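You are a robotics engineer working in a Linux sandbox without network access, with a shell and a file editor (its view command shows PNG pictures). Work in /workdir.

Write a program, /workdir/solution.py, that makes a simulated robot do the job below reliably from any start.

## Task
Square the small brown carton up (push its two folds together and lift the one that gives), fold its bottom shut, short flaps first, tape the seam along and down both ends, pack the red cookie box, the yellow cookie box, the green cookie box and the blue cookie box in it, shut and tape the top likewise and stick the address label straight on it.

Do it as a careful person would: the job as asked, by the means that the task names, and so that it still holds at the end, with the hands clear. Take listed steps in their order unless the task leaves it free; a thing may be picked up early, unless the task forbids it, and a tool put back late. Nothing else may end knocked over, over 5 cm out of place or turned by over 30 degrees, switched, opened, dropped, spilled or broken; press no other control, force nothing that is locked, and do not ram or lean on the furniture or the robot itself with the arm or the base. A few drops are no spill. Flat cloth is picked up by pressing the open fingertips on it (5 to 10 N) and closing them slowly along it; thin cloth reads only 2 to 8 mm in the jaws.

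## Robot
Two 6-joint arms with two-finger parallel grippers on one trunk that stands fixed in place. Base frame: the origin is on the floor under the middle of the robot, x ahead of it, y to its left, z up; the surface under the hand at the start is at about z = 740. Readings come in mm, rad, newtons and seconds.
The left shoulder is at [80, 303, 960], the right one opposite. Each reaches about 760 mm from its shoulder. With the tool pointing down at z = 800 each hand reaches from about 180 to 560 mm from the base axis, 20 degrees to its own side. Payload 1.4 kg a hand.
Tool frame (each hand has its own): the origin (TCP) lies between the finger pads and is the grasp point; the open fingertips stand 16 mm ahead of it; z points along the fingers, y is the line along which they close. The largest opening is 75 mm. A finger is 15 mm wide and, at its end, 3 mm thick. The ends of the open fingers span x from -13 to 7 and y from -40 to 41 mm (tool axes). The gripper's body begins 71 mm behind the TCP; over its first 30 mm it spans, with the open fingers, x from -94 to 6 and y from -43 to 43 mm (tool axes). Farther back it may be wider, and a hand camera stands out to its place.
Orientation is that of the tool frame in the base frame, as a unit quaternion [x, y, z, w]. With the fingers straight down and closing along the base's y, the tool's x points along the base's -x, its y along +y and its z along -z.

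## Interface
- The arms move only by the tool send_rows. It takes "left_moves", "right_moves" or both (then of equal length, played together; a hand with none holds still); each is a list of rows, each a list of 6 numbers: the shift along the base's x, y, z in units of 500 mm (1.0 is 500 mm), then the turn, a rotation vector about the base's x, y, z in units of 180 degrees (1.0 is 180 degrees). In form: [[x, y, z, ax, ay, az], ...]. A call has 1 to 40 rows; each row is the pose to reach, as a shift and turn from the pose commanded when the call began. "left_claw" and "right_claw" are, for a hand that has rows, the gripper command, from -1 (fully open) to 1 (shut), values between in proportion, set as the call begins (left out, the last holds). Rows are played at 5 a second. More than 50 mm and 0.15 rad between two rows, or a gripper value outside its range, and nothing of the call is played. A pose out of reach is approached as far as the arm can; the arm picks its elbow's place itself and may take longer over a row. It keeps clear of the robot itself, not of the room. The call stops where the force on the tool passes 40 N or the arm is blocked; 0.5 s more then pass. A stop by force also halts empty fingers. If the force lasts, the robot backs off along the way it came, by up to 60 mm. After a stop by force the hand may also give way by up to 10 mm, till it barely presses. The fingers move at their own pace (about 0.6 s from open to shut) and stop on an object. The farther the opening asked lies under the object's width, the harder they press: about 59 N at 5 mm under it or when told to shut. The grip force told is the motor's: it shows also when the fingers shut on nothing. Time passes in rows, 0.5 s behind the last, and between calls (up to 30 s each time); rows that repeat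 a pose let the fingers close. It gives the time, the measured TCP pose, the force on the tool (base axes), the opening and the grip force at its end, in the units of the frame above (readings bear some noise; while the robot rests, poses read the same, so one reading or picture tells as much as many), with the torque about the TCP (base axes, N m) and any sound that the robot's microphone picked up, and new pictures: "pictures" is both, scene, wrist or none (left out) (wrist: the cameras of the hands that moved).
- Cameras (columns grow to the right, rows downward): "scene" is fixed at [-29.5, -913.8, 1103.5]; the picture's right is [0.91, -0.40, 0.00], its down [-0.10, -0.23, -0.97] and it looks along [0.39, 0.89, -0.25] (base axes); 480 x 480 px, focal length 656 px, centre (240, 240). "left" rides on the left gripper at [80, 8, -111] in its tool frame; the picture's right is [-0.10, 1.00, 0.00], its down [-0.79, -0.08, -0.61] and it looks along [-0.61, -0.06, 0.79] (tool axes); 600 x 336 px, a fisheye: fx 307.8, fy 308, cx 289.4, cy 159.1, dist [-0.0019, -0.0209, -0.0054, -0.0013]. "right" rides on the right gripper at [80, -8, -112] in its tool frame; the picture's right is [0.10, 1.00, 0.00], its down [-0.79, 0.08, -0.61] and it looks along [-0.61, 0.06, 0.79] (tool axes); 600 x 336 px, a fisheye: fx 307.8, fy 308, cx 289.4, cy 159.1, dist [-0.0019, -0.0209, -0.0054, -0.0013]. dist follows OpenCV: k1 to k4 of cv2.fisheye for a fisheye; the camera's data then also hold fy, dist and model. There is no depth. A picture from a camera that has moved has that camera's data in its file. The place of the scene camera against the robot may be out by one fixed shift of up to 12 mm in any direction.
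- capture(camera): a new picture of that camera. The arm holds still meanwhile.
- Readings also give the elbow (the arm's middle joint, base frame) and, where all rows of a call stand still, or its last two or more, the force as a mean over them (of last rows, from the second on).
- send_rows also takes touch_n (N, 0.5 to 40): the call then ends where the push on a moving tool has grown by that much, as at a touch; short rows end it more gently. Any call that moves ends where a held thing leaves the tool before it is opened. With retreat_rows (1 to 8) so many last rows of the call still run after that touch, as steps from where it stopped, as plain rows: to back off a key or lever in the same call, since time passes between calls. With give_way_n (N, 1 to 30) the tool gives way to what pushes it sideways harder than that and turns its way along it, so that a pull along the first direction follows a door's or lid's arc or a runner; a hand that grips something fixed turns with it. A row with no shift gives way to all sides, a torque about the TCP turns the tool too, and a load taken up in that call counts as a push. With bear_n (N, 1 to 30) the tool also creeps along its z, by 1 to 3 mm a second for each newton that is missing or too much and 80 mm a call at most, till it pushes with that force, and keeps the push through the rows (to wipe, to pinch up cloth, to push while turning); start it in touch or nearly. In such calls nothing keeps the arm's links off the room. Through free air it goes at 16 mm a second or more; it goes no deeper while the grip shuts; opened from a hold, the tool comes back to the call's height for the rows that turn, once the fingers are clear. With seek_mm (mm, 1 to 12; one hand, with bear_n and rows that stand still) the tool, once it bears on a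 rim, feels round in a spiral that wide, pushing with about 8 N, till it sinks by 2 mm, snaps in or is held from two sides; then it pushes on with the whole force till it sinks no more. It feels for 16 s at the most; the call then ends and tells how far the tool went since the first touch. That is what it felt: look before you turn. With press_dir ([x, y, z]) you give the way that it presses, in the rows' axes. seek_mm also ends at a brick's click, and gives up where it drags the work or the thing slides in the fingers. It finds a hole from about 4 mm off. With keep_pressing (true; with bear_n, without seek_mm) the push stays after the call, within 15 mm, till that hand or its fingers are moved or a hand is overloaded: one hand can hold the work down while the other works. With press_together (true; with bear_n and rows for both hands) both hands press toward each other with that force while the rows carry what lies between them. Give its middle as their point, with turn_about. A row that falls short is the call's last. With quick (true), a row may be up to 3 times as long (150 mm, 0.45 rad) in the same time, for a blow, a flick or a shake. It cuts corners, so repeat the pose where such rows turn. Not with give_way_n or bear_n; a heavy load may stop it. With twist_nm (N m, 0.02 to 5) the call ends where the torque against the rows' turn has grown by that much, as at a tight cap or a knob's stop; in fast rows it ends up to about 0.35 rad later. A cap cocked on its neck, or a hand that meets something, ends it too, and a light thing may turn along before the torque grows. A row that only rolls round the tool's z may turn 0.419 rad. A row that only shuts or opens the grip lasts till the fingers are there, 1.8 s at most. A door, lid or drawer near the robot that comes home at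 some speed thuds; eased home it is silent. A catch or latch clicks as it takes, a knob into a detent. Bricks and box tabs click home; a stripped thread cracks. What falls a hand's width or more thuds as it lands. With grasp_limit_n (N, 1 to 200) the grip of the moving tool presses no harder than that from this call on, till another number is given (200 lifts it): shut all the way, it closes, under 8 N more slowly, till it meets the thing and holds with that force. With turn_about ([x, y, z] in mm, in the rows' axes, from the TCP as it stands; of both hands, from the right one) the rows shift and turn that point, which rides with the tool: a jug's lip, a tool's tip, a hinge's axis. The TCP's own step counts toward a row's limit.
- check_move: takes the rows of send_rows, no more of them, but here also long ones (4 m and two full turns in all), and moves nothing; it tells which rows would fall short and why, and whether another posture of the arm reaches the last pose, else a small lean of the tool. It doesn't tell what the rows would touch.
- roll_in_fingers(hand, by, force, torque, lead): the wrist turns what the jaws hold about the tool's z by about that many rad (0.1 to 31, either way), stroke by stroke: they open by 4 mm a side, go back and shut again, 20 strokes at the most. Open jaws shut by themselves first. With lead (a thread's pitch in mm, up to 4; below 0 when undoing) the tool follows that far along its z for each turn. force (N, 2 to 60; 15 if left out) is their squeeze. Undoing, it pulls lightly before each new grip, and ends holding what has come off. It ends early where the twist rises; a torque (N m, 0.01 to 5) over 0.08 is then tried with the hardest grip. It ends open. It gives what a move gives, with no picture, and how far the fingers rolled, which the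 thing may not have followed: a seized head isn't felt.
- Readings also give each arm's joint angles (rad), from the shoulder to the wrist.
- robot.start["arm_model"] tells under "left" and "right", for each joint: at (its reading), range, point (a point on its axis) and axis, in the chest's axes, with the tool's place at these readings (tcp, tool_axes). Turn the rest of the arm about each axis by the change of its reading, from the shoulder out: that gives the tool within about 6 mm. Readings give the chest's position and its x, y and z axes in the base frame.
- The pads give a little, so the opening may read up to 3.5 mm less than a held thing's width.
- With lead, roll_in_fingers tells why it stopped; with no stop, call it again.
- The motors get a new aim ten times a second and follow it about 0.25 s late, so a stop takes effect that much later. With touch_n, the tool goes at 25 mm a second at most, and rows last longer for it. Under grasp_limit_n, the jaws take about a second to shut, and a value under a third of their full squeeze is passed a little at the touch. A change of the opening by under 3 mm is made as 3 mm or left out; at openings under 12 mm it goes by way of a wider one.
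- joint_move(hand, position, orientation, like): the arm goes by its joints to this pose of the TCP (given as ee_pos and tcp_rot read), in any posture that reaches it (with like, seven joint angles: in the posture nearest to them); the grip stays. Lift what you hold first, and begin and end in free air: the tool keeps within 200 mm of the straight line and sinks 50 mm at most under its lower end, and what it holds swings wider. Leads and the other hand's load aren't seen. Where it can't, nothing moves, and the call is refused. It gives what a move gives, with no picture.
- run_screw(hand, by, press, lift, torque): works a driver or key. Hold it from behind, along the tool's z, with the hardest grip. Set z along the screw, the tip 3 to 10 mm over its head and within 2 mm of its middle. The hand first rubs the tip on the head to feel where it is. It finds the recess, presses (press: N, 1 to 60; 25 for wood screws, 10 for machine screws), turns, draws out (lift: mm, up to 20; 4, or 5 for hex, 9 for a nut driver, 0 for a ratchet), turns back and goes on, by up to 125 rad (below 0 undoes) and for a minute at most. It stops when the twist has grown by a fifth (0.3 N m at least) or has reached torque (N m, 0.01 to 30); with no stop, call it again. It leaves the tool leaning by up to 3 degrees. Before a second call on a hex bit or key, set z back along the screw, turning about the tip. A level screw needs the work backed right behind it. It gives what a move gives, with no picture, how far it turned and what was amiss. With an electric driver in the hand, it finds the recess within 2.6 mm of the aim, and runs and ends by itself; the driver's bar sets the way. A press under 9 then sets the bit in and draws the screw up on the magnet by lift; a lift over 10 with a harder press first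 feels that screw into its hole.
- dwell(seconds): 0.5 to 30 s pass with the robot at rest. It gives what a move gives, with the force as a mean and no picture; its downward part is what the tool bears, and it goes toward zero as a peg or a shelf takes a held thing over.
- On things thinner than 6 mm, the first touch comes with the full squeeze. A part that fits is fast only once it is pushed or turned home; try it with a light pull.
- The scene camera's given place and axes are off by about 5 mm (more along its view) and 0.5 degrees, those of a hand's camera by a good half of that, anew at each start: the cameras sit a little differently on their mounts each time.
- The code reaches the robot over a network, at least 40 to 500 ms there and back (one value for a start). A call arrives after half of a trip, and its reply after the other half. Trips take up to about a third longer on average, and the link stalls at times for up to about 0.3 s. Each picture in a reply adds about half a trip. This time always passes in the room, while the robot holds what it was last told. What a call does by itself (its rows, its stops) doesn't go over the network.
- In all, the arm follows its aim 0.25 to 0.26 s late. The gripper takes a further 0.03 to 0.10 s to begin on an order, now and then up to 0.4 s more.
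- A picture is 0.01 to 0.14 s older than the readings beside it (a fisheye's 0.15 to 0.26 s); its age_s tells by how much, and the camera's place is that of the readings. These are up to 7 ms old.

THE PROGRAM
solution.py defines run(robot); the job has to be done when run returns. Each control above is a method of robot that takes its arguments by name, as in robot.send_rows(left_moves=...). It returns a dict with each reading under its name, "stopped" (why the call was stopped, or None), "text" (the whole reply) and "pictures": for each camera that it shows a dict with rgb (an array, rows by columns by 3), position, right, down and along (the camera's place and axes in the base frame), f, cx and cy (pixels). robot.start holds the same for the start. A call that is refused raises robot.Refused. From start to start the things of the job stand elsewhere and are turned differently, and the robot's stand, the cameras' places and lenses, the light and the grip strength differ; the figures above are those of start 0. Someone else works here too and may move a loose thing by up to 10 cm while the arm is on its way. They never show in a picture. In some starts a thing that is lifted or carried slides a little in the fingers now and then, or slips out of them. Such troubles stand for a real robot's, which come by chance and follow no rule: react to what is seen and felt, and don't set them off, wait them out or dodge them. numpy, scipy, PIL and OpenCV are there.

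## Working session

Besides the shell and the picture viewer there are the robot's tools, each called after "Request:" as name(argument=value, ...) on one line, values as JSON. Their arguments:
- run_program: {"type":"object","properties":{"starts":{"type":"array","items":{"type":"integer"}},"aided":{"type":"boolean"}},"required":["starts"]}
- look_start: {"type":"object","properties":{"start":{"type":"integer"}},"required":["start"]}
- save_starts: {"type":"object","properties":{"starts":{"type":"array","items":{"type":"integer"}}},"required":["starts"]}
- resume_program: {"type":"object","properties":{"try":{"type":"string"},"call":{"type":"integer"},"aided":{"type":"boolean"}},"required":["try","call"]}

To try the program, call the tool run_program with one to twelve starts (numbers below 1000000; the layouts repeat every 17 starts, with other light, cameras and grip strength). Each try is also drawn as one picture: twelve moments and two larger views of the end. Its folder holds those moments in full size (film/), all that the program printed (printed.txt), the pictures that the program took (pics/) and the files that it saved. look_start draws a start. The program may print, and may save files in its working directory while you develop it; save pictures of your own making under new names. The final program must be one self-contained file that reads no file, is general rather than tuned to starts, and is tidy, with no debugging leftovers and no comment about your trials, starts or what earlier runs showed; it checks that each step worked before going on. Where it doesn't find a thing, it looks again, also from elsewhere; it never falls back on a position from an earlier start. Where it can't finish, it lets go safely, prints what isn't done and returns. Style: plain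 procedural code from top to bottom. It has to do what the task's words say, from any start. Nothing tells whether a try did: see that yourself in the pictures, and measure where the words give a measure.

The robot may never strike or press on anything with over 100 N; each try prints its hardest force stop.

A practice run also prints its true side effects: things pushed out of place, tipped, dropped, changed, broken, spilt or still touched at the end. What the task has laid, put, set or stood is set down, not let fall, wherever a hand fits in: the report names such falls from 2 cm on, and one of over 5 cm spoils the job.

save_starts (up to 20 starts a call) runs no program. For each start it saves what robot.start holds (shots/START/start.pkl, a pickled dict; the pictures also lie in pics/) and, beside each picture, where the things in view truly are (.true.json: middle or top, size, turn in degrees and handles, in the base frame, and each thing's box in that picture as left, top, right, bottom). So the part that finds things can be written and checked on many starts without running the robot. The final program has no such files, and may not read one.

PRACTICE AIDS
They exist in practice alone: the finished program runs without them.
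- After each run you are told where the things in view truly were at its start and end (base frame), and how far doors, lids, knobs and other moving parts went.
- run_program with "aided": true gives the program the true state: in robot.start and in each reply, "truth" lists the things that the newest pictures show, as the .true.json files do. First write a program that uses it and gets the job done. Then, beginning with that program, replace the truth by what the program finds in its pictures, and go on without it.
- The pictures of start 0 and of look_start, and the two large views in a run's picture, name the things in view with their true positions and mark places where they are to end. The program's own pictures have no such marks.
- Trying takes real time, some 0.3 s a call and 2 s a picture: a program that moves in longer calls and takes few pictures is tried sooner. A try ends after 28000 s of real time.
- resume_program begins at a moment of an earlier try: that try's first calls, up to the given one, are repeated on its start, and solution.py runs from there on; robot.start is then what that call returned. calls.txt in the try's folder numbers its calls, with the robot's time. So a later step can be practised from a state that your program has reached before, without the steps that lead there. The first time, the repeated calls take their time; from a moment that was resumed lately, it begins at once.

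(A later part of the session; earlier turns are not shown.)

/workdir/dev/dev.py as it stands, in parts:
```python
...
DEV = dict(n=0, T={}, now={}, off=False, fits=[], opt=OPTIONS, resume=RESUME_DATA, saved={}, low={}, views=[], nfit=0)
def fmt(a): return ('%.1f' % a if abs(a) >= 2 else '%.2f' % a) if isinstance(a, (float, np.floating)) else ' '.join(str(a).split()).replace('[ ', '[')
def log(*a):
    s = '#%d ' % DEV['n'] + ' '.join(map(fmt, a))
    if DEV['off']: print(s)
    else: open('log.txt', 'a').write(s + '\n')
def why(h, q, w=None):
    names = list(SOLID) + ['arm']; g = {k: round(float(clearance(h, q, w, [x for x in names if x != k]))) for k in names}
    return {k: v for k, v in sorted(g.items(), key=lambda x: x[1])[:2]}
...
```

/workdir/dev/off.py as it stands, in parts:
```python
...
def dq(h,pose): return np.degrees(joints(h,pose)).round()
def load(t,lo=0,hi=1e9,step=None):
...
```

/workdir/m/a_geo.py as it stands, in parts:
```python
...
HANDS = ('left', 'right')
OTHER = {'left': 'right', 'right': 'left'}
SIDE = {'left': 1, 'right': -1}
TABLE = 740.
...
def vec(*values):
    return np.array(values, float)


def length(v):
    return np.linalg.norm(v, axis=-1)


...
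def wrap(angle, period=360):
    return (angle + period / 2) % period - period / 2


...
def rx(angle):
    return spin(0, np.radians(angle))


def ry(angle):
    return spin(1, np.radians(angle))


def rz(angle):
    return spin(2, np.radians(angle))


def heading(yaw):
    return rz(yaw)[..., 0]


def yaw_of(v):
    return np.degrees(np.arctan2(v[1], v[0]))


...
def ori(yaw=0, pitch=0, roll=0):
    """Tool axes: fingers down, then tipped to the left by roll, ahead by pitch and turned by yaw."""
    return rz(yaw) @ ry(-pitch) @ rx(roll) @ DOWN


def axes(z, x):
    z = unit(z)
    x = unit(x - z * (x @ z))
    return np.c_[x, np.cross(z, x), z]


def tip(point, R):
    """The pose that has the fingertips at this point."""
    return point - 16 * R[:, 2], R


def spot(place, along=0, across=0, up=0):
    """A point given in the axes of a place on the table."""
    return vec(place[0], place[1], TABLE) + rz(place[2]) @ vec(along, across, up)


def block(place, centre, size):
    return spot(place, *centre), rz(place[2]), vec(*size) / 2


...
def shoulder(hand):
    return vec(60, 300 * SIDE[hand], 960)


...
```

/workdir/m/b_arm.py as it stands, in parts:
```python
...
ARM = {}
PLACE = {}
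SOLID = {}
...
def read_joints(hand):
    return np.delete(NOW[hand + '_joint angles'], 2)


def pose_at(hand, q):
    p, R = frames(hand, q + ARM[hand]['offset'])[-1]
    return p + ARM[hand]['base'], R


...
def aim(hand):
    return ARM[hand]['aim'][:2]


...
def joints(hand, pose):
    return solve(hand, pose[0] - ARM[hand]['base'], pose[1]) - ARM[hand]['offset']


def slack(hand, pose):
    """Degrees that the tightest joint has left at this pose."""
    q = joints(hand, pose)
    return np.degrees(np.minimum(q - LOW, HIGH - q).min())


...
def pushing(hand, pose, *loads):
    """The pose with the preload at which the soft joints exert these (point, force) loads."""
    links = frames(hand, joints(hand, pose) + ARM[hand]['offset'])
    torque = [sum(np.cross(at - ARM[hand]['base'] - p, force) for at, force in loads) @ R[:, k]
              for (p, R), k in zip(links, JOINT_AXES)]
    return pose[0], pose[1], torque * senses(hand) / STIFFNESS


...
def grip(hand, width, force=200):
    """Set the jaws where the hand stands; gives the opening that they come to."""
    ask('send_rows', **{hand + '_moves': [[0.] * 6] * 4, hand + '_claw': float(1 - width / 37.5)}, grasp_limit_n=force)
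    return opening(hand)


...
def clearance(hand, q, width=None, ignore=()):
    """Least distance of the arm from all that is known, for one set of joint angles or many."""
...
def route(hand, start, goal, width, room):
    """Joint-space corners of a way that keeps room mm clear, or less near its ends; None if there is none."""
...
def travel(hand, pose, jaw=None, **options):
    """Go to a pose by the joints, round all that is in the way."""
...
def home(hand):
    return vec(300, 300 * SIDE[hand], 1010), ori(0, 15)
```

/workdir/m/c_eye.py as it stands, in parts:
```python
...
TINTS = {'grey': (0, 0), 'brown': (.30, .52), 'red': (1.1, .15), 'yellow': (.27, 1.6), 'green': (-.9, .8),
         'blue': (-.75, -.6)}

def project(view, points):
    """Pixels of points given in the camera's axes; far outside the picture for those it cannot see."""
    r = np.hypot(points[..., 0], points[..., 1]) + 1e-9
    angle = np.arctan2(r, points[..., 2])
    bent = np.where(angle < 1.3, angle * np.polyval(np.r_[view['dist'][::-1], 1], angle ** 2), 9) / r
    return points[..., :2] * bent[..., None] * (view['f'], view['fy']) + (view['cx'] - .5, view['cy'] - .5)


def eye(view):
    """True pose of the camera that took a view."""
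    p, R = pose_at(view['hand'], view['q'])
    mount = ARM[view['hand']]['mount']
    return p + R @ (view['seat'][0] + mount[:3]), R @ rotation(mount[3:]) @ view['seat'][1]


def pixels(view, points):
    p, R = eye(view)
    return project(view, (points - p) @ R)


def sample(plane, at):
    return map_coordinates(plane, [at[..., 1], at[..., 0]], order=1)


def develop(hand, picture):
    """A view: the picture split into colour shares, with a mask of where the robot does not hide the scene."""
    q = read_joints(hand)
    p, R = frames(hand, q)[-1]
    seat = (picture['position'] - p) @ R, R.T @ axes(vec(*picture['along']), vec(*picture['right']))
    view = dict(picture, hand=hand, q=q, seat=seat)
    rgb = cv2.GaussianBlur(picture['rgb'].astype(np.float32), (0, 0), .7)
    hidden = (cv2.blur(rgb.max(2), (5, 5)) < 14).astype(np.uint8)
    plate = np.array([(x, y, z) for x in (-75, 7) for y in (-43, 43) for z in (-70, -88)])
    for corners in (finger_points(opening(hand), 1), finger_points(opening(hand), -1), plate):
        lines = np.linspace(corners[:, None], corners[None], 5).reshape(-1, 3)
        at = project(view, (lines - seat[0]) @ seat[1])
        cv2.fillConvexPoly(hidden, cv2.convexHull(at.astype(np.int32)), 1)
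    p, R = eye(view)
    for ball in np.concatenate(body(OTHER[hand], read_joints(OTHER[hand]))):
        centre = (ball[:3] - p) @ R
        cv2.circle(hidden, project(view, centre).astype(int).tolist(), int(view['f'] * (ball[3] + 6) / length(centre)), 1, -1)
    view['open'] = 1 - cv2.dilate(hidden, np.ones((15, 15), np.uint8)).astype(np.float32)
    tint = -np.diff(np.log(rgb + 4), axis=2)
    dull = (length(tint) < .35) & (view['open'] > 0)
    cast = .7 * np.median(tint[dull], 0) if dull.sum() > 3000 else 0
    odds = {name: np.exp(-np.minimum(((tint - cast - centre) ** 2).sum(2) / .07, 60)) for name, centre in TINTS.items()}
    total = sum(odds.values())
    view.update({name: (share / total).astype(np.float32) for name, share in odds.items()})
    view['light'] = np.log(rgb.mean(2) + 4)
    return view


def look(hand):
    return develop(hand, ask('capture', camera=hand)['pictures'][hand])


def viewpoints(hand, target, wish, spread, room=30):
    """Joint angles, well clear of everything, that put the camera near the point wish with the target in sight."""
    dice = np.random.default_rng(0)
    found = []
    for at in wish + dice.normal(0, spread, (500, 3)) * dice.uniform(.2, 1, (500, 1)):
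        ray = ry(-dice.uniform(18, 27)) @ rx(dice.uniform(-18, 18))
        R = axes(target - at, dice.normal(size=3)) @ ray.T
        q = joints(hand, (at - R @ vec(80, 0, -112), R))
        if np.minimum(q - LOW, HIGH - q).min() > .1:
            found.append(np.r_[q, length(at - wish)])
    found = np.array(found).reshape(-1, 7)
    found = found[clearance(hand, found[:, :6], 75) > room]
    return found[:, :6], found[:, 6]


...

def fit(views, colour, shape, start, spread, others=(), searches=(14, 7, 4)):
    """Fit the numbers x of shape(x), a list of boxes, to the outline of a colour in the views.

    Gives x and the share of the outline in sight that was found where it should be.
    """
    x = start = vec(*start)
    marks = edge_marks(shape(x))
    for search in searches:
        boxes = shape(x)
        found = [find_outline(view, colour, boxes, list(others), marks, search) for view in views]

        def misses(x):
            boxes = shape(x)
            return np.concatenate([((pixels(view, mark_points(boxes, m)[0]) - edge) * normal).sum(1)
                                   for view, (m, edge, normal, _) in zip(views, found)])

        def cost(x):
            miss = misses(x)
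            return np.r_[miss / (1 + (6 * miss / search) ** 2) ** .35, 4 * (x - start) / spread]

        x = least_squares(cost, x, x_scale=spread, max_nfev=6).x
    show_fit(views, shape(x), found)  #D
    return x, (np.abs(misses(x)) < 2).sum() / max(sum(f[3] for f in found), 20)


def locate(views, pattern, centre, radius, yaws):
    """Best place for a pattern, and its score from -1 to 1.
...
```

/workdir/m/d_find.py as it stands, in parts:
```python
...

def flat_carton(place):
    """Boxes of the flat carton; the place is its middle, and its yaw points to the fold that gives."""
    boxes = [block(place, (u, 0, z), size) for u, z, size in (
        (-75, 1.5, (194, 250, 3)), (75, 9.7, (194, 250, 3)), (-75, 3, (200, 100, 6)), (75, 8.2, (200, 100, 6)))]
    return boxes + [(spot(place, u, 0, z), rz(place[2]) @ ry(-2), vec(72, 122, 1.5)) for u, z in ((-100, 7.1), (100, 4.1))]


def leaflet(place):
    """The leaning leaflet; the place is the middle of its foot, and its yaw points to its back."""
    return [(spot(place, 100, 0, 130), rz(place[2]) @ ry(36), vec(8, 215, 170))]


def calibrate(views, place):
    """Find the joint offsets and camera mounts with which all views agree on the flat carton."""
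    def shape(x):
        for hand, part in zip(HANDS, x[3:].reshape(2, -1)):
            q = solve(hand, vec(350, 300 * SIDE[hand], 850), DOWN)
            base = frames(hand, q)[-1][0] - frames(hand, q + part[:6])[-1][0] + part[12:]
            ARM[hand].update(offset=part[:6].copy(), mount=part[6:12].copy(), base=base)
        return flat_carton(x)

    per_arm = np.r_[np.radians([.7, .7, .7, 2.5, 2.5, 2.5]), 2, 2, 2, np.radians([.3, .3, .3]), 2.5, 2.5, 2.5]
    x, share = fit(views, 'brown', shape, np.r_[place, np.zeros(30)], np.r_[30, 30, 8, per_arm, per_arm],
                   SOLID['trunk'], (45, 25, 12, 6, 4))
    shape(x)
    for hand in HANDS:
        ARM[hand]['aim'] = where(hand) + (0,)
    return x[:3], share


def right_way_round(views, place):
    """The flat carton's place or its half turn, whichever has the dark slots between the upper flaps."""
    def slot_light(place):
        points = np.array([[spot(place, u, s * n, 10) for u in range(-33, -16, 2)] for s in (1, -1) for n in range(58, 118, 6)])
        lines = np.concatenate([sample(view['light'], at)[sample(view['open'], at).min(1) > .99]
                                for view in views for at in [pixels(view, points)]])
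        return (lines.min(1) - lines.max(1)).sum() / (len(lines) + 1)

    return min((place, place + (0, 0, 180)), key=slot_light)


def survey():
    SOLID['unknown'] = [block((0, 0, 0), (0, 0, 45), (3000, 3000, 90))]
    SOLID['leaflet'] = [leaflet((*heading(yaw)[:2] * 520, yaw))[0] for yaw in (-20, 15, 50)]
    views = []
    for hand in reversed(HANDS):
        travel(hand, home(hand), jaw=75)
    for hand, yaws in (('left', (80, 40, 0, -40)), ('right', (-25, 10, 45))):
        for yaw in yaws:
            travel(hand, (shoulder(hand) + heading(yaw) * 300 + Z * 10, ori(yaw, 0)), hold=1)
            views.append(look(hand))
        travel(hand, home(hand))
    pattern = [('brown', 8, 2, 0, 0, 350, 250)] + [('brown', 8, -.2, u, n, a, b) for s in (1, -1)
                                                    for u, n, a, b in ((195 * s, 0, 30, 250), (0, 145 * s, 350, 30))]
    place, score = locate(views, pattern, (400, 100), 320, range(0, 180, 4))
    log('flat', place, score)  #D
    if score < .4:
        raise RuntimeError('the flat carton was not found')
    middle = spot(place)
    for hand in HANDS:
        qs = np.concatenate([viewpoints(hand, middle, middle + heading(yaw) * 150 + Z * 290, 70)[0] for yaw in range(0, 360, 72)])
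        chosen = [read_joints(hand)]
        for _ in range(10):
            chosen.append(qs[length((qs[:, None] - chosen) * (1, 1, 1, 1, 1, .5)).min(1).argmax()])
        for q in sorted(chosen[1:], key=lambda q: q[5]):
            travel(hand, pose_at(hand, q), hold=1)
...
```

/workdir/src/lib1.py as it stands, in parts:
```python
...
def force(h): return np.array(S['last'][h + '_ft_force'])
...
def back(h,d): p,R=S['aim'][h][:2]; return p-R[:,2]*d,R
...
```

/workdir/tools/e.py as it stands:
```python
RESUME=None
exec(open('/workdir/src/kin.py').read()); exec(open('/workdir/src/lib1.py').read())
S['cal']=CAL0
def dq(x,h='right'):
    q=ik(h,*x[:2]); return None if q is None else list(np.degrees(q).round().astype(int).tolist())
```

View /workdir/view/a.png

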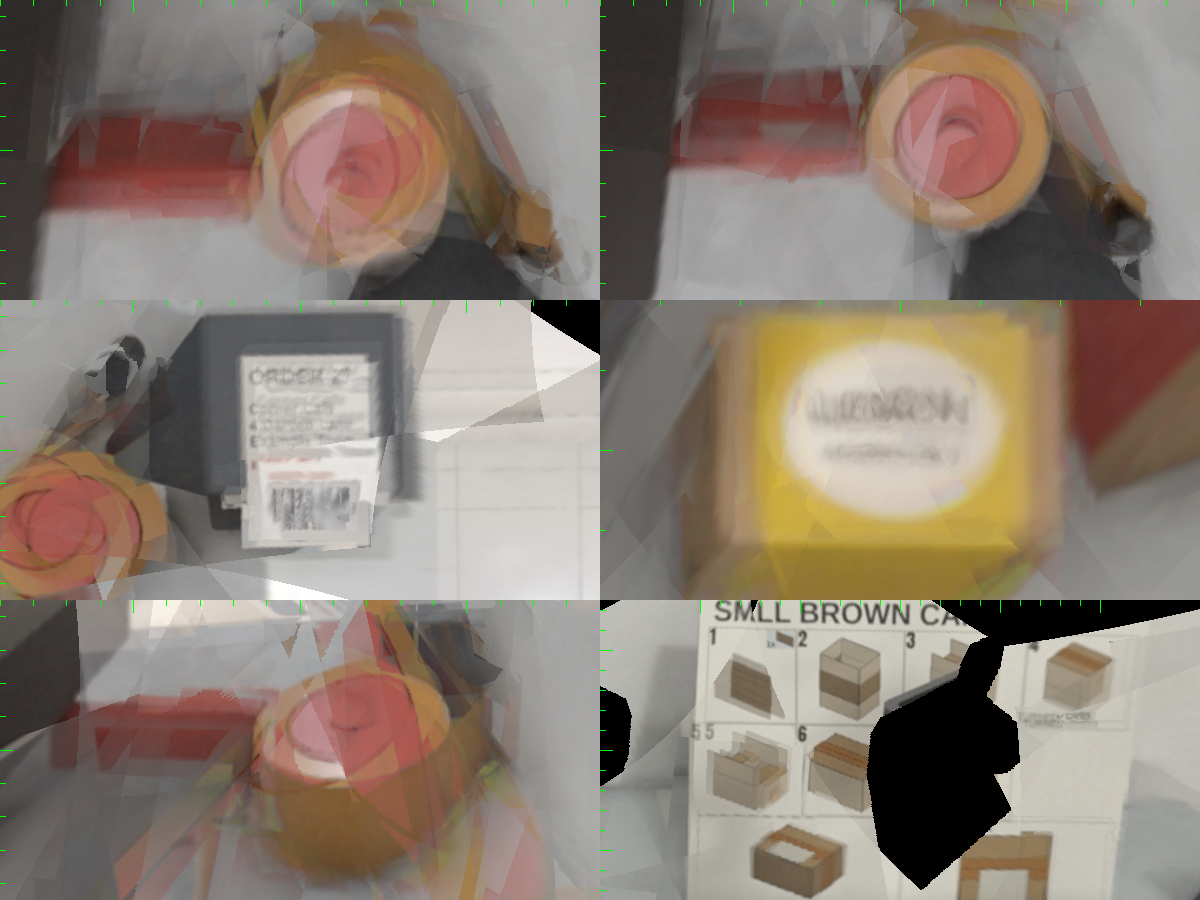

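```bash
cd /workdir && cat > /tmp/t1.py <<'E'
exec(open('/workdir/dev/off.py').read())
np.set_printoptions(precision=2)
for s in ('090_start0','091_start2','091_start5','091_start7','091_start9','091_start13','091_start15'):
    V=load(s); T=DEV['T']; o=s[-7:]+' '
    pl=lambda n:(*T[n]['centre'][:2],T[n]['yaw'])
    S={k:[spot(pl(k),u,n,38) for u in (-29,29) for n in (-20,20)] for k in ('red','yellow','green','blue')}
    S.update(c=[spot(pl('c'),u,n,8) for u in (-50,0,100,200) for n in (-80,0,80)],hand=[spot(pl('gun'),u,-18,35) for u in (-130,-90,-50)],hub=[spot(pl('gun'),35+u,8+n,56) for u in (-17,17) for n in (-17,17)],roll=[spot(pl('gun'),35+u,8+n,55) for u in (-32,32) for n in (-32,32)],
       lab=[spot(pl('label'),u,n,75) for u,n in ((30,-10),(30,10),(30,-48))],feed=[spot(pl('label'),u,n,74) for u,n in ((49,0),(-49,0),(0,70))])
    for k,P in S.items():
        A=[]
        for v in V:
            if length(eye(v)[0]-P[0])>430: continue
            rgb=cv2.GaussianBlur(v['rgb'].astype(np.float32),(0,0),.7); tint=-np.diff(np.log(rgb+4),axis=2); dull=(length(tint)<.35)&(v['open']>0)
            if 'cast' not in v: v['cast']=.7*np.median(tint[dull],0); v['ref']=np.median(v['light'][dull])
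            at=pixels(v,np.array(P)); ok=sample(v['open'],at)>.99
            A+=list(np.c_[sample(tint[...,0],at)-v['cast'][0],sample(tint[...,1],at)-v['cast'][1],sample(v['light'],at)-v['ref']][ok])
        if A: o+=' %s%s'%(k[:3],fmt(np.percentile(A,(10,90),axis=0)[:,2] if k in('lab','feed') else np.median(A,0)[:2]))
    g=pl('gun'); x,sh=fit(V,'red',lambda x:[block(g,x[:3],x[3:])],(-93,-18,29,120,24,28),vec(*[5]*6),[block(g,(35,8,28),(130,110,56))])
    print(o,'\n    handle',x.round(1),round(sh,2))
E
python3 /tmp/t1.py
```

```text
_start0  red[0.34 0.2 ] yel[0.23 1.18] gre[-0.36 0.61] c[0.22 0.34] han[0.91 0.09] hub[1. 0.11] rol[0.41 0.7 ] lab[0.12 0.29] fee[-1.06 -0.86] 
    handle [-91.2 -16.8  24.2 119.3  21.   28. ] 0.54
_start2  red[1. 0.12] yel[0.22 1.17] gre[-0.43 0.6 ] blu[0.13 0.07] c[0.21 0.33] han[0.88 0.1 ] hub[1. 0.11] rol[0.41 0.7 ] fee[-0.64 -0.6 ] 
    handle [-89.7 -15.3  28.8 122.3  18.5  26. ] 0.88
_start5  red[0.84 0.11] yel[0.2 1.1] gre[-0.48 0.58] blu[-0.5 -0.46] c[0.21 0.33] han[0.94 0.08] hub[0.96 0.08] rol[0.41 0.72] 
    handle [-92.9 -19.2  30.7 121.7  19.6  25.2] 0.73
_start7  yel[0.2 1.22] gre[-0.53 0.61] blu[-0.44 -0.43] c[0.21 0.35] han[0.89 0.09] hub[1. 0.11] rol[0.41 0.74] lab[0.3 0.39] fee[-0.9 -0.85] 
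    handle [-90.2 -18.   30.1 122.8  20.4  26.4] 0.92
_start9  red[0.94 0.15] yel[0.21 1.13] gre[-0.21 0.4 ] blu[-0.43 -0.44] c[0.2 0.33] han[0.88 0.09] hub[0.95 0.1 ] rol[0.39 0.67] lab[0.22 0.37] fee[-1.1 -0.83] 
    handle [-89.6 -19.1  31.8 123.   20.2  23.4] 0.77
start13  red[0.78 0.17] yel[0.21 0.95] gre[-0.44 0.58] blu[-0.38 -0.43] c[0.22 0.33] han[0.96 0.09] hub[0.89 0.09] rol[0.41 0.64] lab[0.19 0.3 ] fee[-1.04 -0.86] 
    handle [-89.5 -19.1  30.1 120.3  18.6  25.4] 0.61
start15  red[0.96 0.17] yel[0.16 0.92] gre[-0.52 0.69] blu[-0.27 -0.32] c[0.22 0.37] han[0.88 0.12] hub[1.07 0.15] rol[0.43 0.81] lab[0.51 0.51] 
    handle [-89.5 -19.1  29.9 123.4  17.7  27.4] 0.83
```

```bash
cd /workdir && python3 - <<'E'
s=open('m/c_eye.py').read()
a=s.index("TINTS = "); b=s.index("def project")
s=s[:a]+"""TINTS = {'grey': (0, 0), 'brown': (.215, .34), 'tape': (.41, .71), 'red': (.95, .11), 'yellow': (.21, 1.1),
         'green': (-.48, .61), 'blue': (-.48, -.46)}


"""+s[b:]
a=s.index("    cast = .7"); b=s.index("def look(hand)")
s=s[:a]+"""    light = np.log(rgb.mean(2) + 4)
    cast, level = (.7 * np.median(tint[dull], 0), np.percentile(light[dull], 60)) if dull.sum() > 3000 else (0, 4.8)
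    odds = {name: np.exp(-np.minimum(((tint - cast - centre) ** 2).sum(2) / .05, 60)) for name, centre in TINTS.items()}
    total = sum(odds.values())
    view.update({name: (share / total).astype(np.float32) for name, share in odds.items()}, light=light)
    view['brown'] += view['tape']
    view['pale'] = np.clip(.5 + (light - level + .2) / .5, 0, 1).astype(np.float32)
    return view


"""+s[b:]
s=s.replace("def fit(views, colour, shape, start, spread, others=(), searches=(14, 7, 4)):","def fit(views, colour, shape, start, spread, cover, searches=(14, 7, 4)):")
s=s.replace("""    Gives x and the share of the outline""","""    cover(x) lists the boxes that may hide them. Gives x and the share of the outline""").replace("in sight that was found where it should be.","in sight\n    that was found where it should be.")
s=s.replace("boxes, list(others), marks","boxes, cover(x), marks")
open('m/c_eye.py','w').write(s)

s=open('m/d_find.py').read()
s=s.replace("SOLID['trunk'], (45","lambda x: SOLID['trunk'], (45")
s=s.replace('''def flat_carton(place):''','''COOKIES = ('red', 'yellow', 'green', 'blue')


def flat_carton(place):''')
a=s.index("def leaflet"); b=s.index("def calibrate")
s=s[:a]+'''def leaflet(place):
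    """The leaning leaflet with its prop; the place is its middle, and its yaw points to its back."""
    return [(spot(place, 0, 0, 133), rz(place[2]) @ ry(36), vec(6, 215, 168)), block(place, (50, 0, 65), (100, 430, 130))]


def blocks(*parts):
    return lambda place: [block(place, centre, size) for centre, size in parts]


def red_of_gun(place):
    hub = [(spot(place, 35, 8, 55), rz(place[2] + yaw), vec(36.5, 15.1, 1)) for yaw in range(0, 180, 45)]
    return hub + [block(place, (-91, -18, 29), (124, 22, 26))]


# How each thing looks: a pattern of patches to locate it, the colour and shape to fit, its other parts, its bulk.
KINDS = {
    'flat': dict(pattern=[('brown', 8, 2, 0, 0, 350, 250)] + [('brown', 8, -.2, 195 * s, 0, 30, 250) for s in (1, -1)]
                 + [('brown', 8, -.2, 0, 145 * s, 350, 30) for s in (1, -1)],
                 colour='brown', shape=flat_carton, rest=blocks(), bulk=blocks(((0, 0, 6), (350, 250, 12)))),
    'gun': dict(pattern=[('red', 35, 2, -91, -18, 120, 20), ('red', 56, 2, 35, 8, 52, 52), ('red', 35, -.3, -175, -18, 20, 20)]
                + [('brown', 56, .3, 35 + u, 8 + n, 14, 14) for u, n in ((46, 0), (-46, 0), (0, 46), (0, -46))],
                colour='red', shape=red_of_gun, rest=blocks(((28, 8, 27), (124, 90, 53))),
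                bulk=blocks(((-88, -18, 22), (132, 26, 44)), ((30, 8, 29), (122, 112, 58)), ((118, -35, 29), (72, 60, 58)))),
    'label': dict(pattern=[('pale', 75, 3, 0, 0, 112, 74), ('pale', 75, -1, 71, 0, 22, 110)]
                  + [('pale', 75, -1, 14, 49 * s, 88, 16) for s in (1, -1)] + [('grey', 75, 1, 26, 0, 116, 116)],
                  colour='pale', shape=blocks(((0, 0, 75), (114, 76, .2))), rest=blocks(),
                  bulk=blocks(((26, 0, 37), (118, 120, 75)), ((0, 0, 75), (114, 76, 2)))),
    'leaflet': dict(pattern=[('brown', z, w, u, n, 30, b) for z, u, row in ((190, 41, (155, 50, -55, -160)), (115, -13, (155, 50, -55)),
                                                                          (40, -68, (102, -104)))
                             for middle in row for w, n, b in ((1, middle, 50), (-.4, middle - 55, 16), (-.4, middle + 55, 16))],
                    bulk=leaflet),
    **{name: dict(pattern=[(name, 38, 1, 30 * s, 0, 10, 52) for s in (1, -1)] + [('grey', 38, 1, 0, 0, 40, 30)]
                  + [(name, 38, -.3, 46 * s, 0, 16, 40) for s in (1, -1)] + [(name, 38, .2, 0, 25 * s, 60, 4) for s in (1, -1)],
                  colour=name, shape=blocks(((0, 0, 19), (70, 54, 38))),
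                  rest=blocks(((38.6, 0, 19), (7, 54, 38)), ((-38.6, 0, 19), (7, 54, 38))),
                  bulk=blocks(((0, 0, 19), (84, 54, 38)))) for name in COOKIES},
}


def put(name, place):
    PLACE[name] = vec(*place)
    SOLID[name] = KINDS[name]['bulk'](place)


def around(name):
    """Boxes of all other things."""
    return [box for other in set(SOLID) - {name, 'table', 'unknown', 'wall'} for box in SOLID[other]]


def find(name, views, centre, radius, yaws=range(0, 360, 5)):
    """Find a thing in the views and note its place. Gives how well it showed, from 0 to 1."""
    kind = KINDS[name]
    place, score = locate(views, kind['pattern'], centre, radius, yaws)
    if score < .3:
        log('not found', name, place, score)  #D
        return 0
    share = score
    if 'shape' in kind:
        place, share = fit(views, kind['colour'], kind['shape'], place, vec(10, 10, 10), lambda x: kind['rest'](x) + around(name))
    put(name, place)
    log(name, place, score, share, miss(name, place))  #D
    return share


'''+s[b:]
a=s.index("def survey")
s=s[:a]+'''def sweep(hand):
    """Views of this hand's side of the table from high up."""
    views = []
    for swing, reach, yaw in ((25, 270, 95), (25, 270, 25), (-5, 260, -5), (-5, 400, -5), (-35, 400, -35), (-45, 280, -45)):
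        travel(hand, (shoulder(hand) + heading(SIDE[hand] * swing) * reach + Z * 5, ori(SIDE[hand] * yaw)), jaw=75, hold=1)
        views.append(look(hand))
    return views


def survey():
    """Look the table over, calibrate both arms on the flat carton and note where everything lies."""
    SOLID['unknown'] = [block((0, 0, 0), (0, 0, 45), (3000, 3000, 90))]
    SOLID['unknown'] += [leaflet((*heading(yaw)[:2] * 620, yaw))[0] for yaw in (-20, 15, 50)]
    SOLID['wall'] = [block((0, 0, 0), (0, 800 * s, 500), (3000, 400, 1000)) for s in (1, -1)]
    views = []
    for hand in reversed(HANDS):
        travel(OTHER[hand], home(OTHER[hand]))
        views += sweep(hand)
    place, score = locate(views, KINDS['flat']['pattern'], (400, 100), 320, range(0, 180, 4))
    if score < .3:
        raise RuntimeError('the flat carton was not found')
    middle = spot(place)
    for hand in HANDS:
        qs = np.concatenate([viewpoints(hand, middle, middle + heading(yaw) * 150 + Z * 290, 70)[0] for yaw in range(0, 360, 72)])
        chosen = [read_joints(hand)]
        for _ in range(9):
            chosen.append(qs[length((qs[:, None] - chosen) * (1, 1, 1, 1, 1, .5)).min(1).argmax()])
        for q in sorted(chosen[1:], key=lambda q: q[5]):
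            if route(hand, joints(hand, aim(hand)), q, 75, 20):
                travel(hand, pose_at(hand, q), hold=1)
                views.append(look(hand))
        travel(hand, home(hand))
    place, share = calibrate(views, right_way_round(views, calibrate(views, place)[0]))
    log('cal', place, share, miss('flat', place))  #D
    for h in HANDS: log(h, np.degrees(ARM[h]['offset']), ARM[h]['base'], ARM[h]['mount'][:3], np.degrees(ARM[h]['mount'][3:]))  #D
    put('flat', place)
    for name in ('leaflet', 'gun', 'label') + COOKIES:
        if not find(name, views, (400, 50), 640):
            raise RuntimeError(f'the {name} was not found')
    del SOLID['unknown']


'''
open('m/d_find.py','w').write(s)
E
cat >> dev/dev.py <<'E'
def tplace(name):
    T = DEV['T']
    if name == 'flat':
        if 'c' not in T: return None
        p = vec(*T['c']['centre'][:2], T['c']['yaw']); return vec(*spot(p, 75)[:2], p[2])
    t = T.get({'leaflet': 'carton leaflet'}.get(name, name))
    return t and vec(*t['centre'][:2], t['yaw'] + 90 * (name in ('label', 'leaflet')))
def miss(name, place):
    t = tplace(name)
    if t is None: return ''
    d = place[:3] - t; d[2] = wrap(d[2], 180 if name in COOKIES else 360); return 'miss ' + fmt(d)
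E
cat > /tmp/t1.py <<'E'
exec(open('/workdir/dev/off.py').read())
out=[]
def log(*a): out.append(' '.join(map(fmt,(a[0][:3],)+a[2:] if a[0] not in ('leaflet','not found') else a)).replace('miss ',''))
for s in ('090_start0','091_start2','091_start5','091_start7','091_start9','091_start13','091_start15'):
    V=load(s); SOLID.pop('leaflet'); t=time.time()
    p,sh=calibrate(V,tplace('flat')); log('cal',p,sh,miss('flat',p)); put('flat',p)
    for name in ('leaflet', 'gun', 'label') + COOKIES: find(name,V,(400,50),640)
    print(s[-7:],'%.0fs'%(time.time()-t),' | '.join(out)); out.clear()
E
python3 /tmp/t1.py
```

```text
_start0 8s cal 0.94 [-2.4 0.5 -0.3] | leaflet [648. 90. 0.] 0.48 0.48 [-3. 5. 3.] | gun 0.87 0.71 [-0.1 2.1 0.2] | lab 0.73 0.61 [-0.4 -2. 0.2] | red 0.34 0.60 [-2.2 2.7 -0. ] | not found yellow [408. 422. 150.] 0.14 | gre 0.46 0.73 [-2.5 2.5 -1.1] | not found blue [524. 446. 125.] 0.21
_start2 7s cal 0.90 [-2.3 1.5 0.2] | leaflet [564. 514. 50.] 0.50 0.50 [-3. 1. 5.] | gun 0.93 0.74 [-2.3 4.4 -0.1] | lab 0.75 0.75 [-7. 1.2 1.5] | not found red [528. 98. 90.] 0.16 | not found yellow [352. 466. 150.] 0.23 | not found green [188. 646. 165.] 0.26 | not found blue [164. 482. 60.] 0.16
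_start5 8s cal 0.92 [-3. -0.6 -0.4] | leaflet [756. 158. 5.] 0.48 0.48 [-2. 2. 2.] | gun 0.60 0.70 [-1.3 0.2 1.5] | lab 0.66 0.68 [-2.5 0.2 -0.6] | red 0.45 0.22 [-4.5 0.3 72.3] | not found yellow [508. 394. 160.] 0.14 | gre 0.31 0.26 [-1.3 6.6 -76.1] | blu 0.34 0.25 [-2. -6.8 -80. ]
_start7 8s cal 0.95 [-2.2 0.1 0. ] | leaflet [672. -30. 0.] 0.47 0.47 [-4. 0. 2.] | gun 0.93 0.83 [-1.5 1.7 0.8] | lab 0.76 0.72 [-2. 1.9 0.2] | red 0.33 0.24 [-5.8 4.4 57.9] | yel 0.39 0.63 [-0.3 3. 1.6] | gre 0.41 0.70 [-0.9 0.6 0.4] | blu 0.37 0.25 [-9.1 -3.9 -89.2]
_start9 8s cal 0.91 [-2.9 -1.8 -0.3] | leaflet [708. 126. 5.] 0.48 0.48 [-5. 1. 7.] | gun 0.89 0.73 [-0.1 0.2 1.7] | lab 0.66 0.58 [-2.7 2.2 1.1] | red 0.44 0.71 [-1.8 -2.9 -0.1] | not found yellow [312. 470. 165.] -0.02 | gre 0.36 0.61 [-2.9 2.4 -0.1] | not found blue [440. 350. 65.] 0.20
start13 8s cal 0.89 [-3.5 0.7 0.6] | leaflet [640. -74. 0.] 0.48 0.48 [-10. 2. 3.] | gun 0.49 0.52 [-1.1 0.6 1.3] | lab 0.73 0.62 [-1.1 -1.3 0.8] | red 0.30 0.19 [-7.9 -1.9 70.8] | not found yellow [228. 238. 30.] 0.27 | gre 0.35 0.25 [-4.7 3.8 -72.8] | blu 0.32 0.30 [-10.5 5. 87.3]
start15 8s cal 0.86 [-0.1 -0.9 -0.8] | leaflet [800. 38. 10.] 0.56 0.56 [0. -5. 5.] | gun 0.90 0.69 [1.1 0.1 1.1] | lab 0.72 0.65 [-0.5 -0.1 -0.1] | not found red [356. 402. 170.] 0.28 | not found yellow [440. 174. 10.] 0.17 | gre 0.31 0.63 [1.9 -3.1 0.2] | not found blue [612. 214. 85.] 0.29
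```

```bash
cd /workdir && python3 - <<'E'
s=open('m/c_eye.py').read()
a=s.index("TINTS = "); b=s.index("def project")
s=s[:a]+"""# Hue, half its range and least saturation, in the plane of log(red / green) and log(green / blue).
TINTS = {'brown': (62, 35, .2), 'tape': (58, 15, .6), 'red': (0, 32, .33), 'yellow': (85, 16, .48),
         'green': (135, 37, .24), 'blue': (225, 40, .22)}


def ramp(x):
    return np.clip(.5 + x, 0, 1).astype(np.float32)


"""+s[b:]
a=s.index("    odds = "); b=s.index("    return view\n")
s=s[:a]+"""    hue, saturation = yaw_of((tint - cast).T).T, length(tint - cast)
    for name, (middle, width, least) in TINTS.items():
        view[name] = ramp((width - np.abs(wrap(hue - middle))) / 6) * ramp((saturation - least) / .2)
    view.update(grey=ramp((.22 - saturation) / .2), pale=ramp((light - level + .2) / .5), light=light)
"""+s[b:]
open('m/c_eye.py','w').write(s)
s=open('m/d_find.py').read()
a=s.index("    **{name: dict(pattern"); b=s.index("                  colour=name")
s=s[:a]+"""    **{name: dict(pattern=[('grey', 38, 1.5, 0, 0, 44, 26)] + [(name, 38, 1, u, n, 10, 14) for u in (-28, 28) for n in (-18, 18)]
                  + [('grey', 38, -.5, 36 * s, 0, 10, 48) for s in (1, -1)] + [('brown', 38, .4, 39 * s, 0, 4, 48) for s in (1, -1)]
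                  + [(name, 38, -.4, 0, 34 * s, 60, 8) for s in (1, -1)],
"""+s[b:]
open('m/d_find.py','w').write(s)
E
python3 /tmp/t1.py | sed 's/leaflet[^|]*| //'
```

```text
_start0 10s cal 0.94 [-2.3 0.5 -0.3] | gun 0.91 0.80 [-0.2 1.7 0.8] | lab 0.74 0.61 [-0.4 -2. 0.2] | red 0.75 0.77 [-2.5 2.5 0.2] | yel 0.59 0.70 [-1.6 -0.1 -0.6] | gre 0.73 0.82 [-2.7 2.3 -0.8] | not found blue [528. 450. 100.] 0.21
_start2 8s cal 0.90 [-2.3 1.6 0.2] | gun 0.94 0.79 [-2.3 4.2 0.2] | lab 0.77 0.75 [-7. 1.3 1.5] | not found red [500. 58. 55.] 0.24 | yel 0.73 0.79 [-1.5 1.5 -0.5] | gre 0.47 0.68 [-1.8 2.5 0.1] | not found blue [164. 482. 95.] 0.22
_start5 8s cal 0.92 [-3.1 -0.6 -0.4] | gun 0.76 0.83 [-0.8 0.5 1.1] | lab 0.68 0.68 [-2.5 -0. -0.6] | red 0.73 0.78 [-1.7 3.2 -1.3] | yel 0.64 0.82 [-2.2 0.5 -0.6] | gre 0.56 0.63 [0.4 3.5 -1. ] | blu 0.50 0.68 [-1.3 -0.1 0.2]
_start7 8s cal 0.96 [-2.2 0.1 0. ] | gun 0.96 0.78 [-1.7 1.6 0.7] | lab 0.77 0.72 [-2. 1.9 0.2] | red 0.63 0.72 [-1.1 0.7 -1.1] | yel 0.73 0.87 [-1.2 1.5 1. ] | gre 0.66 0.73 [-1.3 -0. -0.4] | blu 0.54 0.75 [-1.2 -1.1 -1.7]
_start9 8s cal 0.91 [-2.9 -1.7 -0.3] | gun 0.94 0.82 [0.2 -0. 1.7] | lab 0.67 0.58 [-2.9 2.2 1. ] | red 0.68 0.83 [-2.7 -2.1 -0.6] | yel 0.59 0.76 [-2.4 -1.6 -0.2] | gre 0.71 0.74 [-3.2 2.1 -0.8] | blu 0.39 0.61 [-2.6 1.1 -0.6]
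start13 8s cal 0.90 [-3.4 0.7 0.6] | gun 0.68 0.69 [-0.9 0.8 0.5] | lab 0.74 0.61 [-1.1 -1.4 0.8] | red 0.63 0.70 [-7.1 4.5 1.8] | yel 0.71 0.74 [-5.7 2.8 0.8] | gre 0.66 0.74 [-5.8 -0.2 0.9] | blu 0.53 0.66 [-2.9 3. -0.1]
start15 9s cal 0.86 [-0. -0.9 -0.8] | gun 0.94 0.75 [0.7 0.6 0.5] | lab 0.73 0.67 [-1.2 0.6 0.1] | red 0.56 0.74 [2.3 -1.5 0.1] | yel 0.66 0.70 [1.1 -2.2 -0.4] | gre 0.48 0.69 [2. -3.6 -0.6] | blu 0.38 0.59 [2. -5. 2.4]
```

```bash
cd /workdir && python3 - <<'E'
s=open('m/d_find.py').read()
s=s.replace("[('grey', 38, -.5, 36 * s, 0, 10, 48) for s in (1, -1)] + [('brown'","[('brown'")
open('m/d_find.py','w').write(s)
E
cat > m/e_pose.py <<'E'
# ---------------------------------------------------------------- the carton's shape, and poses of the hands

CARTON = {}
GUN = {}
ROLLER = vec(142, -52, 0)
GUN_BALLS = np.array([(x, -18, 0, 15) for x in range(-140, -20, 22)] + [(142, -52, z, 11.5) for z in (-18, 0, 18)]
                     + [(*heading(yaw)[:2] * 34 + (35, 8), z, 22) for yaw in range(0, 360, 45) for z in (-12, 12)]
                     + [(110, -28, z, 18) for z in (-12, 12)])


def flap_point(hinge, out, fold, radius, off):
    """A point at a radius from a flap's hinge and off its inner face, and the flap's outward normal."""
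    R = rz(out) @ ry(-fold)
    return hinge + R @ vec(off, 0, radius), R[:, 0]


def hinge_of(place, side, along=0):
    """A point on the upper hinge of the wall that faces side degrees off the carton's long axis."""
    long_wall = side % 180 != 0
    return spot((place[0], place[1], place[2] + side), 75 if long_wall else 100, along, CARTON['rim'] - 3 * (not long_wall))


def standing_carton(place, folds=(0, 0, 0, 0), shear=0):
    """Walls and upper flaps, with the flaps' folds in the order of the sides 0, 90, 180 and 270."""
    boxes = []
    for k, fold in enumerate(folds):
        long_wall = k % 2
        out = place[2] + 90 * k + shear * (not long_wall)
        hinge = spot(place, up=CARTON['rim'] - 3 * (not long_wall)) + heading(place[2] + 90 * k + shear * long_wall) * (100, 75)[long_wall]
        half = (75, 100)[long_wall]
        height = hinge[2] - TABLE
        boxes.append((hinge + heading(out) * 1.5 - Z * height / 2, rz(out), vec(1.5, half, height / 2)))
        boxes.append((flap_point(hinge, out, fold, 37.5, 1.5)[0], rz(out) @ ry(-fold), vec(1.5, half - 3, 37.5)))
    return boxes


def pinch(hand, hinge, out, fold, slant, radius):
    """Pose that pinches a flap at a radius from its hinge, the fingers slanted along the flap from the hand's side."""
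    R = rz(out) @ ry(-fold) @ rx(-SIDE[hand] * slant)
    return flap_point(hinge, out, fold, radius, 1.5)[0], R @ axes(-Z, Y * SIDE[hand])


def gun_axes(way, lift):
    """Axes of the upright gun that rolls toward the yaw way, its handle leading at the angle lift."""
    return rz(way) @ ry(-lift) @ np.c_[-X, Z, Y]


def gun_pose(roller, R, push=np.zeros(3)):
    """Pose of the right hand that bears the gun with its roller here, pushing with this force."""
    origin = roller - R @ ROLLER
    pose = origin + R @ GUN['grip'][0], R @ GUN['grip'][1]
    return pushing('right', pose, (origin + R @ vec(14, -3, 0), 5 * Z), (roller, push))


def hold_gun(grip):
    GUN['grip'] = grip
    ARM['right']['load'] = np.c_[(GUN_BALLS[:, :3] - grip[0]) @ grip[1], GUN_BALLS[:, 3]]


E
cat > /tmp/t2.py <<'E'
exec(open('/workdir/dev/off.py').read())
SOLID['leaflet']=leaflet((636,0,0)); SOLID['trunk'][0]=block((0,0,0),(0,0,95),(320,980,50))
def ev(h,L,w=20,ig=('arm',)):
    return min(slack(h,p) for p in L), clearance(h,np.array([joints(h,p) for p in L]),w,ig).min()
for rim in (175,103):
  CARTON['rim']=rim; print('rim',rim,' cells: Bslack/clear Aslack tape slack/clear(best p)')
  for cx in (385,410):
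    for cy in (0,50,100):
      o='%d %3d: '%(cx,cy)
      for a in (-60,-45,-30,-15,0):
        pl=(cx,cy,a); ARM['right']['load']=np.zeros((0,4))
        B=ev('left',[pinch('left',hinge_of(pl,90,94),a+90,f,75,58) for f in (55,80)],3)
        A=[]
        for x in (0,45,90):
            t,n=flap_point(hinge_of(pl,270,20),a-90,x,50,3); R=ori(a,15,25); A.append(tip(t+37.5*R[:,1],R))
        A=ev('right',A,75); best=None
        for p in (-20,0,20):
            hold_gun((vec(-40,-18,0),ori(180,-p))); m=heading(a+180); c=spot(pl,up=rim+3)
            T=ev('right',[gun_pose(c+m*s+Z*z,gun_axes(a+180,e)) for s,z,e in ((-125,-50,78),(-114,0,62),(0,11,55),(114,0,42),(114,-55,27),(114,-55,52))],22)
            if best is None or min(T[0],T[1])>min(best[:2]): best=T+(p,)
        o+=' |%d: B%3d/%3d A%3d T%3d/%3d(%d)'%(a,*B,A[0],*best)
      print(o)
E
python3 /tmp/t2.py
```

```text
rim 175  cells: Bslack/clear Aslack tape slack/clear(best p)
385   0:  |-60: B-18/ 44 A 20 T -1/ -5(-20) |-45: B-13/ 45 A 39 T -2/-18(-20) |-30: B -2/ 36 A 42 T -8/-13(-20) |-15: B 12/ 21 A 40 T-20/-25(-20) |0: B  1/  4 A 34 T -6/-39(0)
385  50:  |-60: B-27/ 42 A 14 T  0/ -6(-20) |-45: B-26/ 43 A 34 T  0/-21(-20) |-30: B-12/ 46 A 40 T -1/-19(-20) |-15: B  6/ 23 A 39 T-12/-22(-20) |0: B  0/ 24 A 34 T-26/-13(-20)
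385 100:  |-60: B-33/ 29 A 10 T  1/ -7(-20) |-45: B-49/  1 A 29 T  3/-21(-20) |-30: B-27/ 42 A 36 T  4/-22(-20) |-15: B -4/ 35 A 36 T -4/ -4(-20) |0: B  1/ 32 A 30 T-16/-13(-20)
410   0:  |-60: B-13/ 45 A 23 T  0/ 10(-20) |-45: B-11/ 45 A 40 T -1/ -1(-20) |-30: B -1/ 46 A 41 T -7/ 10(-20) |-15: B 13/ 38 A 38 T-19/  0(-20) |0: B  0/ 31 A 32 T -5/-14(0)
410  50:  |-60: B-19/ 45 A 17 T  1/  8(-20) |-45: B-20/ 44 A 36 T  2/ -4(-20) |-30: B-10/ 46 A 39 T  0/  0(-20) |-15: B  4/ 46 A 37 T-11/  0(-20) |0: B  2/ 35 A 31 T  4/-13(0)
410 100:  |-60: B-22/ 45 A 12 T  3/  7(-20) |-45: B-33/ 28 A 31 T  5/ -5(-20) |-30: B-22/ 45 A 34 T  5/ -5(-20) |-15: B -5/ 46 A 31 T -4/ 15(-20) |0: B  5/ 35 A 19 T 10/-13(0)
rim 103  cells: Bslack/clear Aslack tape slack/clear(best p)
385   0:  |-60: B-45/-27 A 20 T 22/-19(0) |-45: B-39/-26 A 39 T-22/-16(-20) |-30: B-23/-24 A 50 T-28/-16(-20) |-15: B  0/-21 A 55 T-22/-41(0) |0: B  1/-46 A 50 T -7/-39(20)
385  50:  |-60: B-58/-27 A 14 T 22/-20(0) |-45: B-57/-27 A 34 T-17/-18(-20) |-30: B-38/-25 A 49 T-19/-19(-20) |-15: B-14/-21 A 55 T-33/-22(-20) |0: B  0/-35 A 50 T-33/-34(0)
385 100:  |-60: B-65/-26 A 10 T-16/-17(-20) |-45: B-77/-27 A 29 T-12/-19(-20) |-30: B-59/-25 A 45 T-10/-20(-20) |-15: B-30/-21 A 52 T-22/-14(-20) |0: B  1/-35 A 46 T-18/-34(0)
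410   0:  |-60: B-38/-23 A 23 T 22/ -3(0) |-45: B-35/-26 A 41 T-18/-15(-20) |-30: B-21/-25 A 54 T-26/-14(-20) |-15: B -2/-20 A 54 T-22/-21(0) |0: B  0/-20 A 48 T -8/-20(20)
410  50:  |-60: B-47/-26 A 17 T 24/ -4(0) |-45: B-49/-27 A 36 T-14/-15(-20) |-30: B-35/-25 A 51 T-17/-14(-20) |-15: B-14/-21 A 53 T-11/-20(0) |0: B  2/-20 A 47 T-31/-13(0)
410 100:  |-60: B-52/-26 A 12 T 24/ -5(0) |-45: B-64/-27 A 31 T -9/-15(-20) |-30: B-52/-26 A 47 T -9/-14(-20) |-15: B-29/-23 A 46 T-21/-15(-20) |0: B  5/-20 A 38 T-17/-13(0)
```

```bash
cd /workdir && cat > /tmp/t3.py <<'E'
O={}; exec(open('/workdir/tools/e.py').read(),O)
exec(open('/workdir/dev/off.py').read())
CARTON['rim']=175
for c,a,b in (((321,0),-90,0),((321,0),-90,55),((385,-50),-155,55),((360,-50),-154,80)):
    g=O['G'](vec(*c,915),a,b); n=pinch('right',hinge_of((*c,a),90,-94),a+90,b,75,58); print(g[0]-n[0],np.abs(g[1]-n[1]).max().round(2),dq('right',g),dq('right',n))
SOLID['trunk'][0]=block((0,0,0),(0,0,95),(320,980,50))
for rim in (175,103):
 for pl in ((400,60,-10),(410,80,-60)):
  hold_gun((vec(-40,-18,0),ori(180,0))); a=pl[2]; m=heading(a+180); c=spot(pl,up=rim+3)
  for s,z,e in ((-125,-50,78),(0,11,55),(114,0,42),(114,-55,27),(114,-55,52)):
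    P=gun_pose(c+m*s+Z*z,gun_axes(a+180,e)); print(rim,pl,e,P[0].round(),dq('right',P),why('right',joints('right',P),22))
E
python3 /tmp/t3.py; cat tools/iks2.py | head -20
```

```text
[0. 0. 0.] 0.0 [ 10.  11. 115.  22.  18. -57.] [ 10.  11. 115.  22.  18. -57.]
[ 0.6  0.  -1.2] 0.0 [ 14.  -3. 160. -49.  28. -72.] [ 15.  -3. 160. -48.  28. -72.]
[ 0.3 -0.6 -1.2] 0.0 [ 65.  -7. 166. -55. 141. -45.] [ 65.  -7. 166. -55. 141. -45.]
[ 0.5 -1.1 -1.5] 0.0 [ 75.  25. 168. -97. 154. -75.] [ 76.  24. 168. -96. 154. -75.]
175 (400, 60, -10) 78 [ 519.   39. 1053.] [ 23.  29.  97. -36.  33. -12.] {'table': 116, 'arm': 224}
175 (400, 60, -10) 55 [ 325.   73. 1098.] [ 45.  -6. 131. -34.  55. -35.] {'trunk': 139, 'arm': 163}
175 (400, 60, -10) 42 [ 177.   99. 1065.] [ 77. -15. 147. -42.  87. -48.] {'trunk': 8, 'arm': 111}
175 (400, 60, -10) 27 [143. 105. 976.] [ 86.   9. 158. -77.  96. -63.] {'trunk': -23, 'arm': 102}
175 (400, 60, -10) 52 [ 204.   95. 1027.] [ 69.  -8. 151. -53.  79. -38.] {'trunk': 42, 'table': 112}
175 (410, 80, -60) 78 [ 470.  -24. 1053.] [ 37.   4. 130. -44.  97. -12.] {'table': 116, 'trunk': 162}
175 (410, 80, -60) 55 [ 372.  146. 1098.] [ 68.  18. 104. -32. 128. -35.] {'trunk': 57, 'arm': 86}
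175 (410, 80, -60) 42 [ 297.  276. 1065.] [ 82.  45.  71. -26. 142. -48.] {'arm': -38, 'trunk': 0}
175 (410, 80, -60) 27 [280. 306. 976.] [ 84.  61.  64. -35. 144. -63.] {'arm': -54, 'trunk': -7}
175 (410, 80, -60) 52 [ 310.  253. 1027.] [ 79.  41.  85. -36. 139. -38.] {'arm': -7, 'trunk': 10}
103 (400, 60, -10) 78 [519.  39. 981.] [ 23.  37. 103. -50.  33. -12.] {'table': 44, 'arm': 221}
103 (400, 60, -10) 55 [ 325.   73. 1026.] [ 45.   3. 141. -54.  55. -35.] {'table': 106, 'trunk': 139}
103 (400, 60, -10) 42 [177.  99. 993.] [ 77.   0. 156. -67.  87. -48.] {'trunk': 8, 'table': 94}
103 (400, 60, -10) 27 [143. 105. 904.] [  86.   35.  158. -103.   96.  -63.] {'trunk': -23, 'table': 40}
103 (400, 60, -10) 52 [204.  95. 955.] [ 69.  11. 158. -79.  79. -38.] {'table': 40, 'trunk': 42}
103 (410, 80, -60) 78 [470. -24. 981.] [ 37.  15. 137. -63.  97. -12.] {'table': 44, 'trunk': 154}
103 (410, 80, -60) 55 [ 372.  146. 1026.] [ 68.  25. 112. -47. 128. -35.] {'trunk': 55, 'arm': 66}
103 (410, 80, -60) 42 [297. 276. 993.] [ 82.  51.  78. -38. 142. -48.] {'arm': -14, 'trunk': 4}
103 (410, 80, -60) 27 [280. 306. 904.] [ 84.  70.  64. -44. 144. -63.] {'arm': -45, 'trunk': -5}
103 (410, 80, -60) 52 [310. 253. 955.] [ 79.  49.  89. -48. 139. -38.] {'arm': -2, 'trunk': 15}
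exec(open('/workdir/tools/e.py').read())
def keyposes(c,m):
    return [(c-125*m-40*Z,(78,)),(c-115*m-15*Z,(62,70)),(c-135*m+25*Z,(40,50,60,70)),(c+12*Z,(30,40,50,60)),(c+110*m+10*Z,(30,45,60,75)),(c+115*m-20*Z,(25,38,45)),(c+115*m-70*Z,(25,38)),(c+122*m-70*Z,(60,))]
def gt(pr,G,gx,p,flip): return pr+G@(V(gx,-18,0)-ROL),G@(ori(180,-p) if flip else ori(0,p))
def ev(top,cx,cy,ps,gx,p,best=-99,full=False,flip=False,h='right'):
    m=az(ps); o=[]
    for pr,es in keyposes(V(cx,cy,top),m):
        w=max((margin(h,*gt(pr,gunR(m,e),gx,p,flip)),e) for e in es); o.append(w)
        if w[0]<best: return -99
    return [(round(a),b) for a,b in o] if full else min(o)[0]
def scan(gx,p,flip,pss,h='right'):
    res=[]
    for ps in pss:
        best=(-20,)
        for cx in range(320,441,30):
          for cy in range(-140,141,35):
            w=ev(918,cx,cy,ps,gx,p,best[0],flip=flip,h=h)
            if w>best[0]: w=min(w,ev(846,cx,cy,ps,gx,p,best[0],flip=flip,h=h))
            if w>best[0]: best=(round(w),cx,cy)
        if best[0]>-20: res.append((ps,)+best)
```

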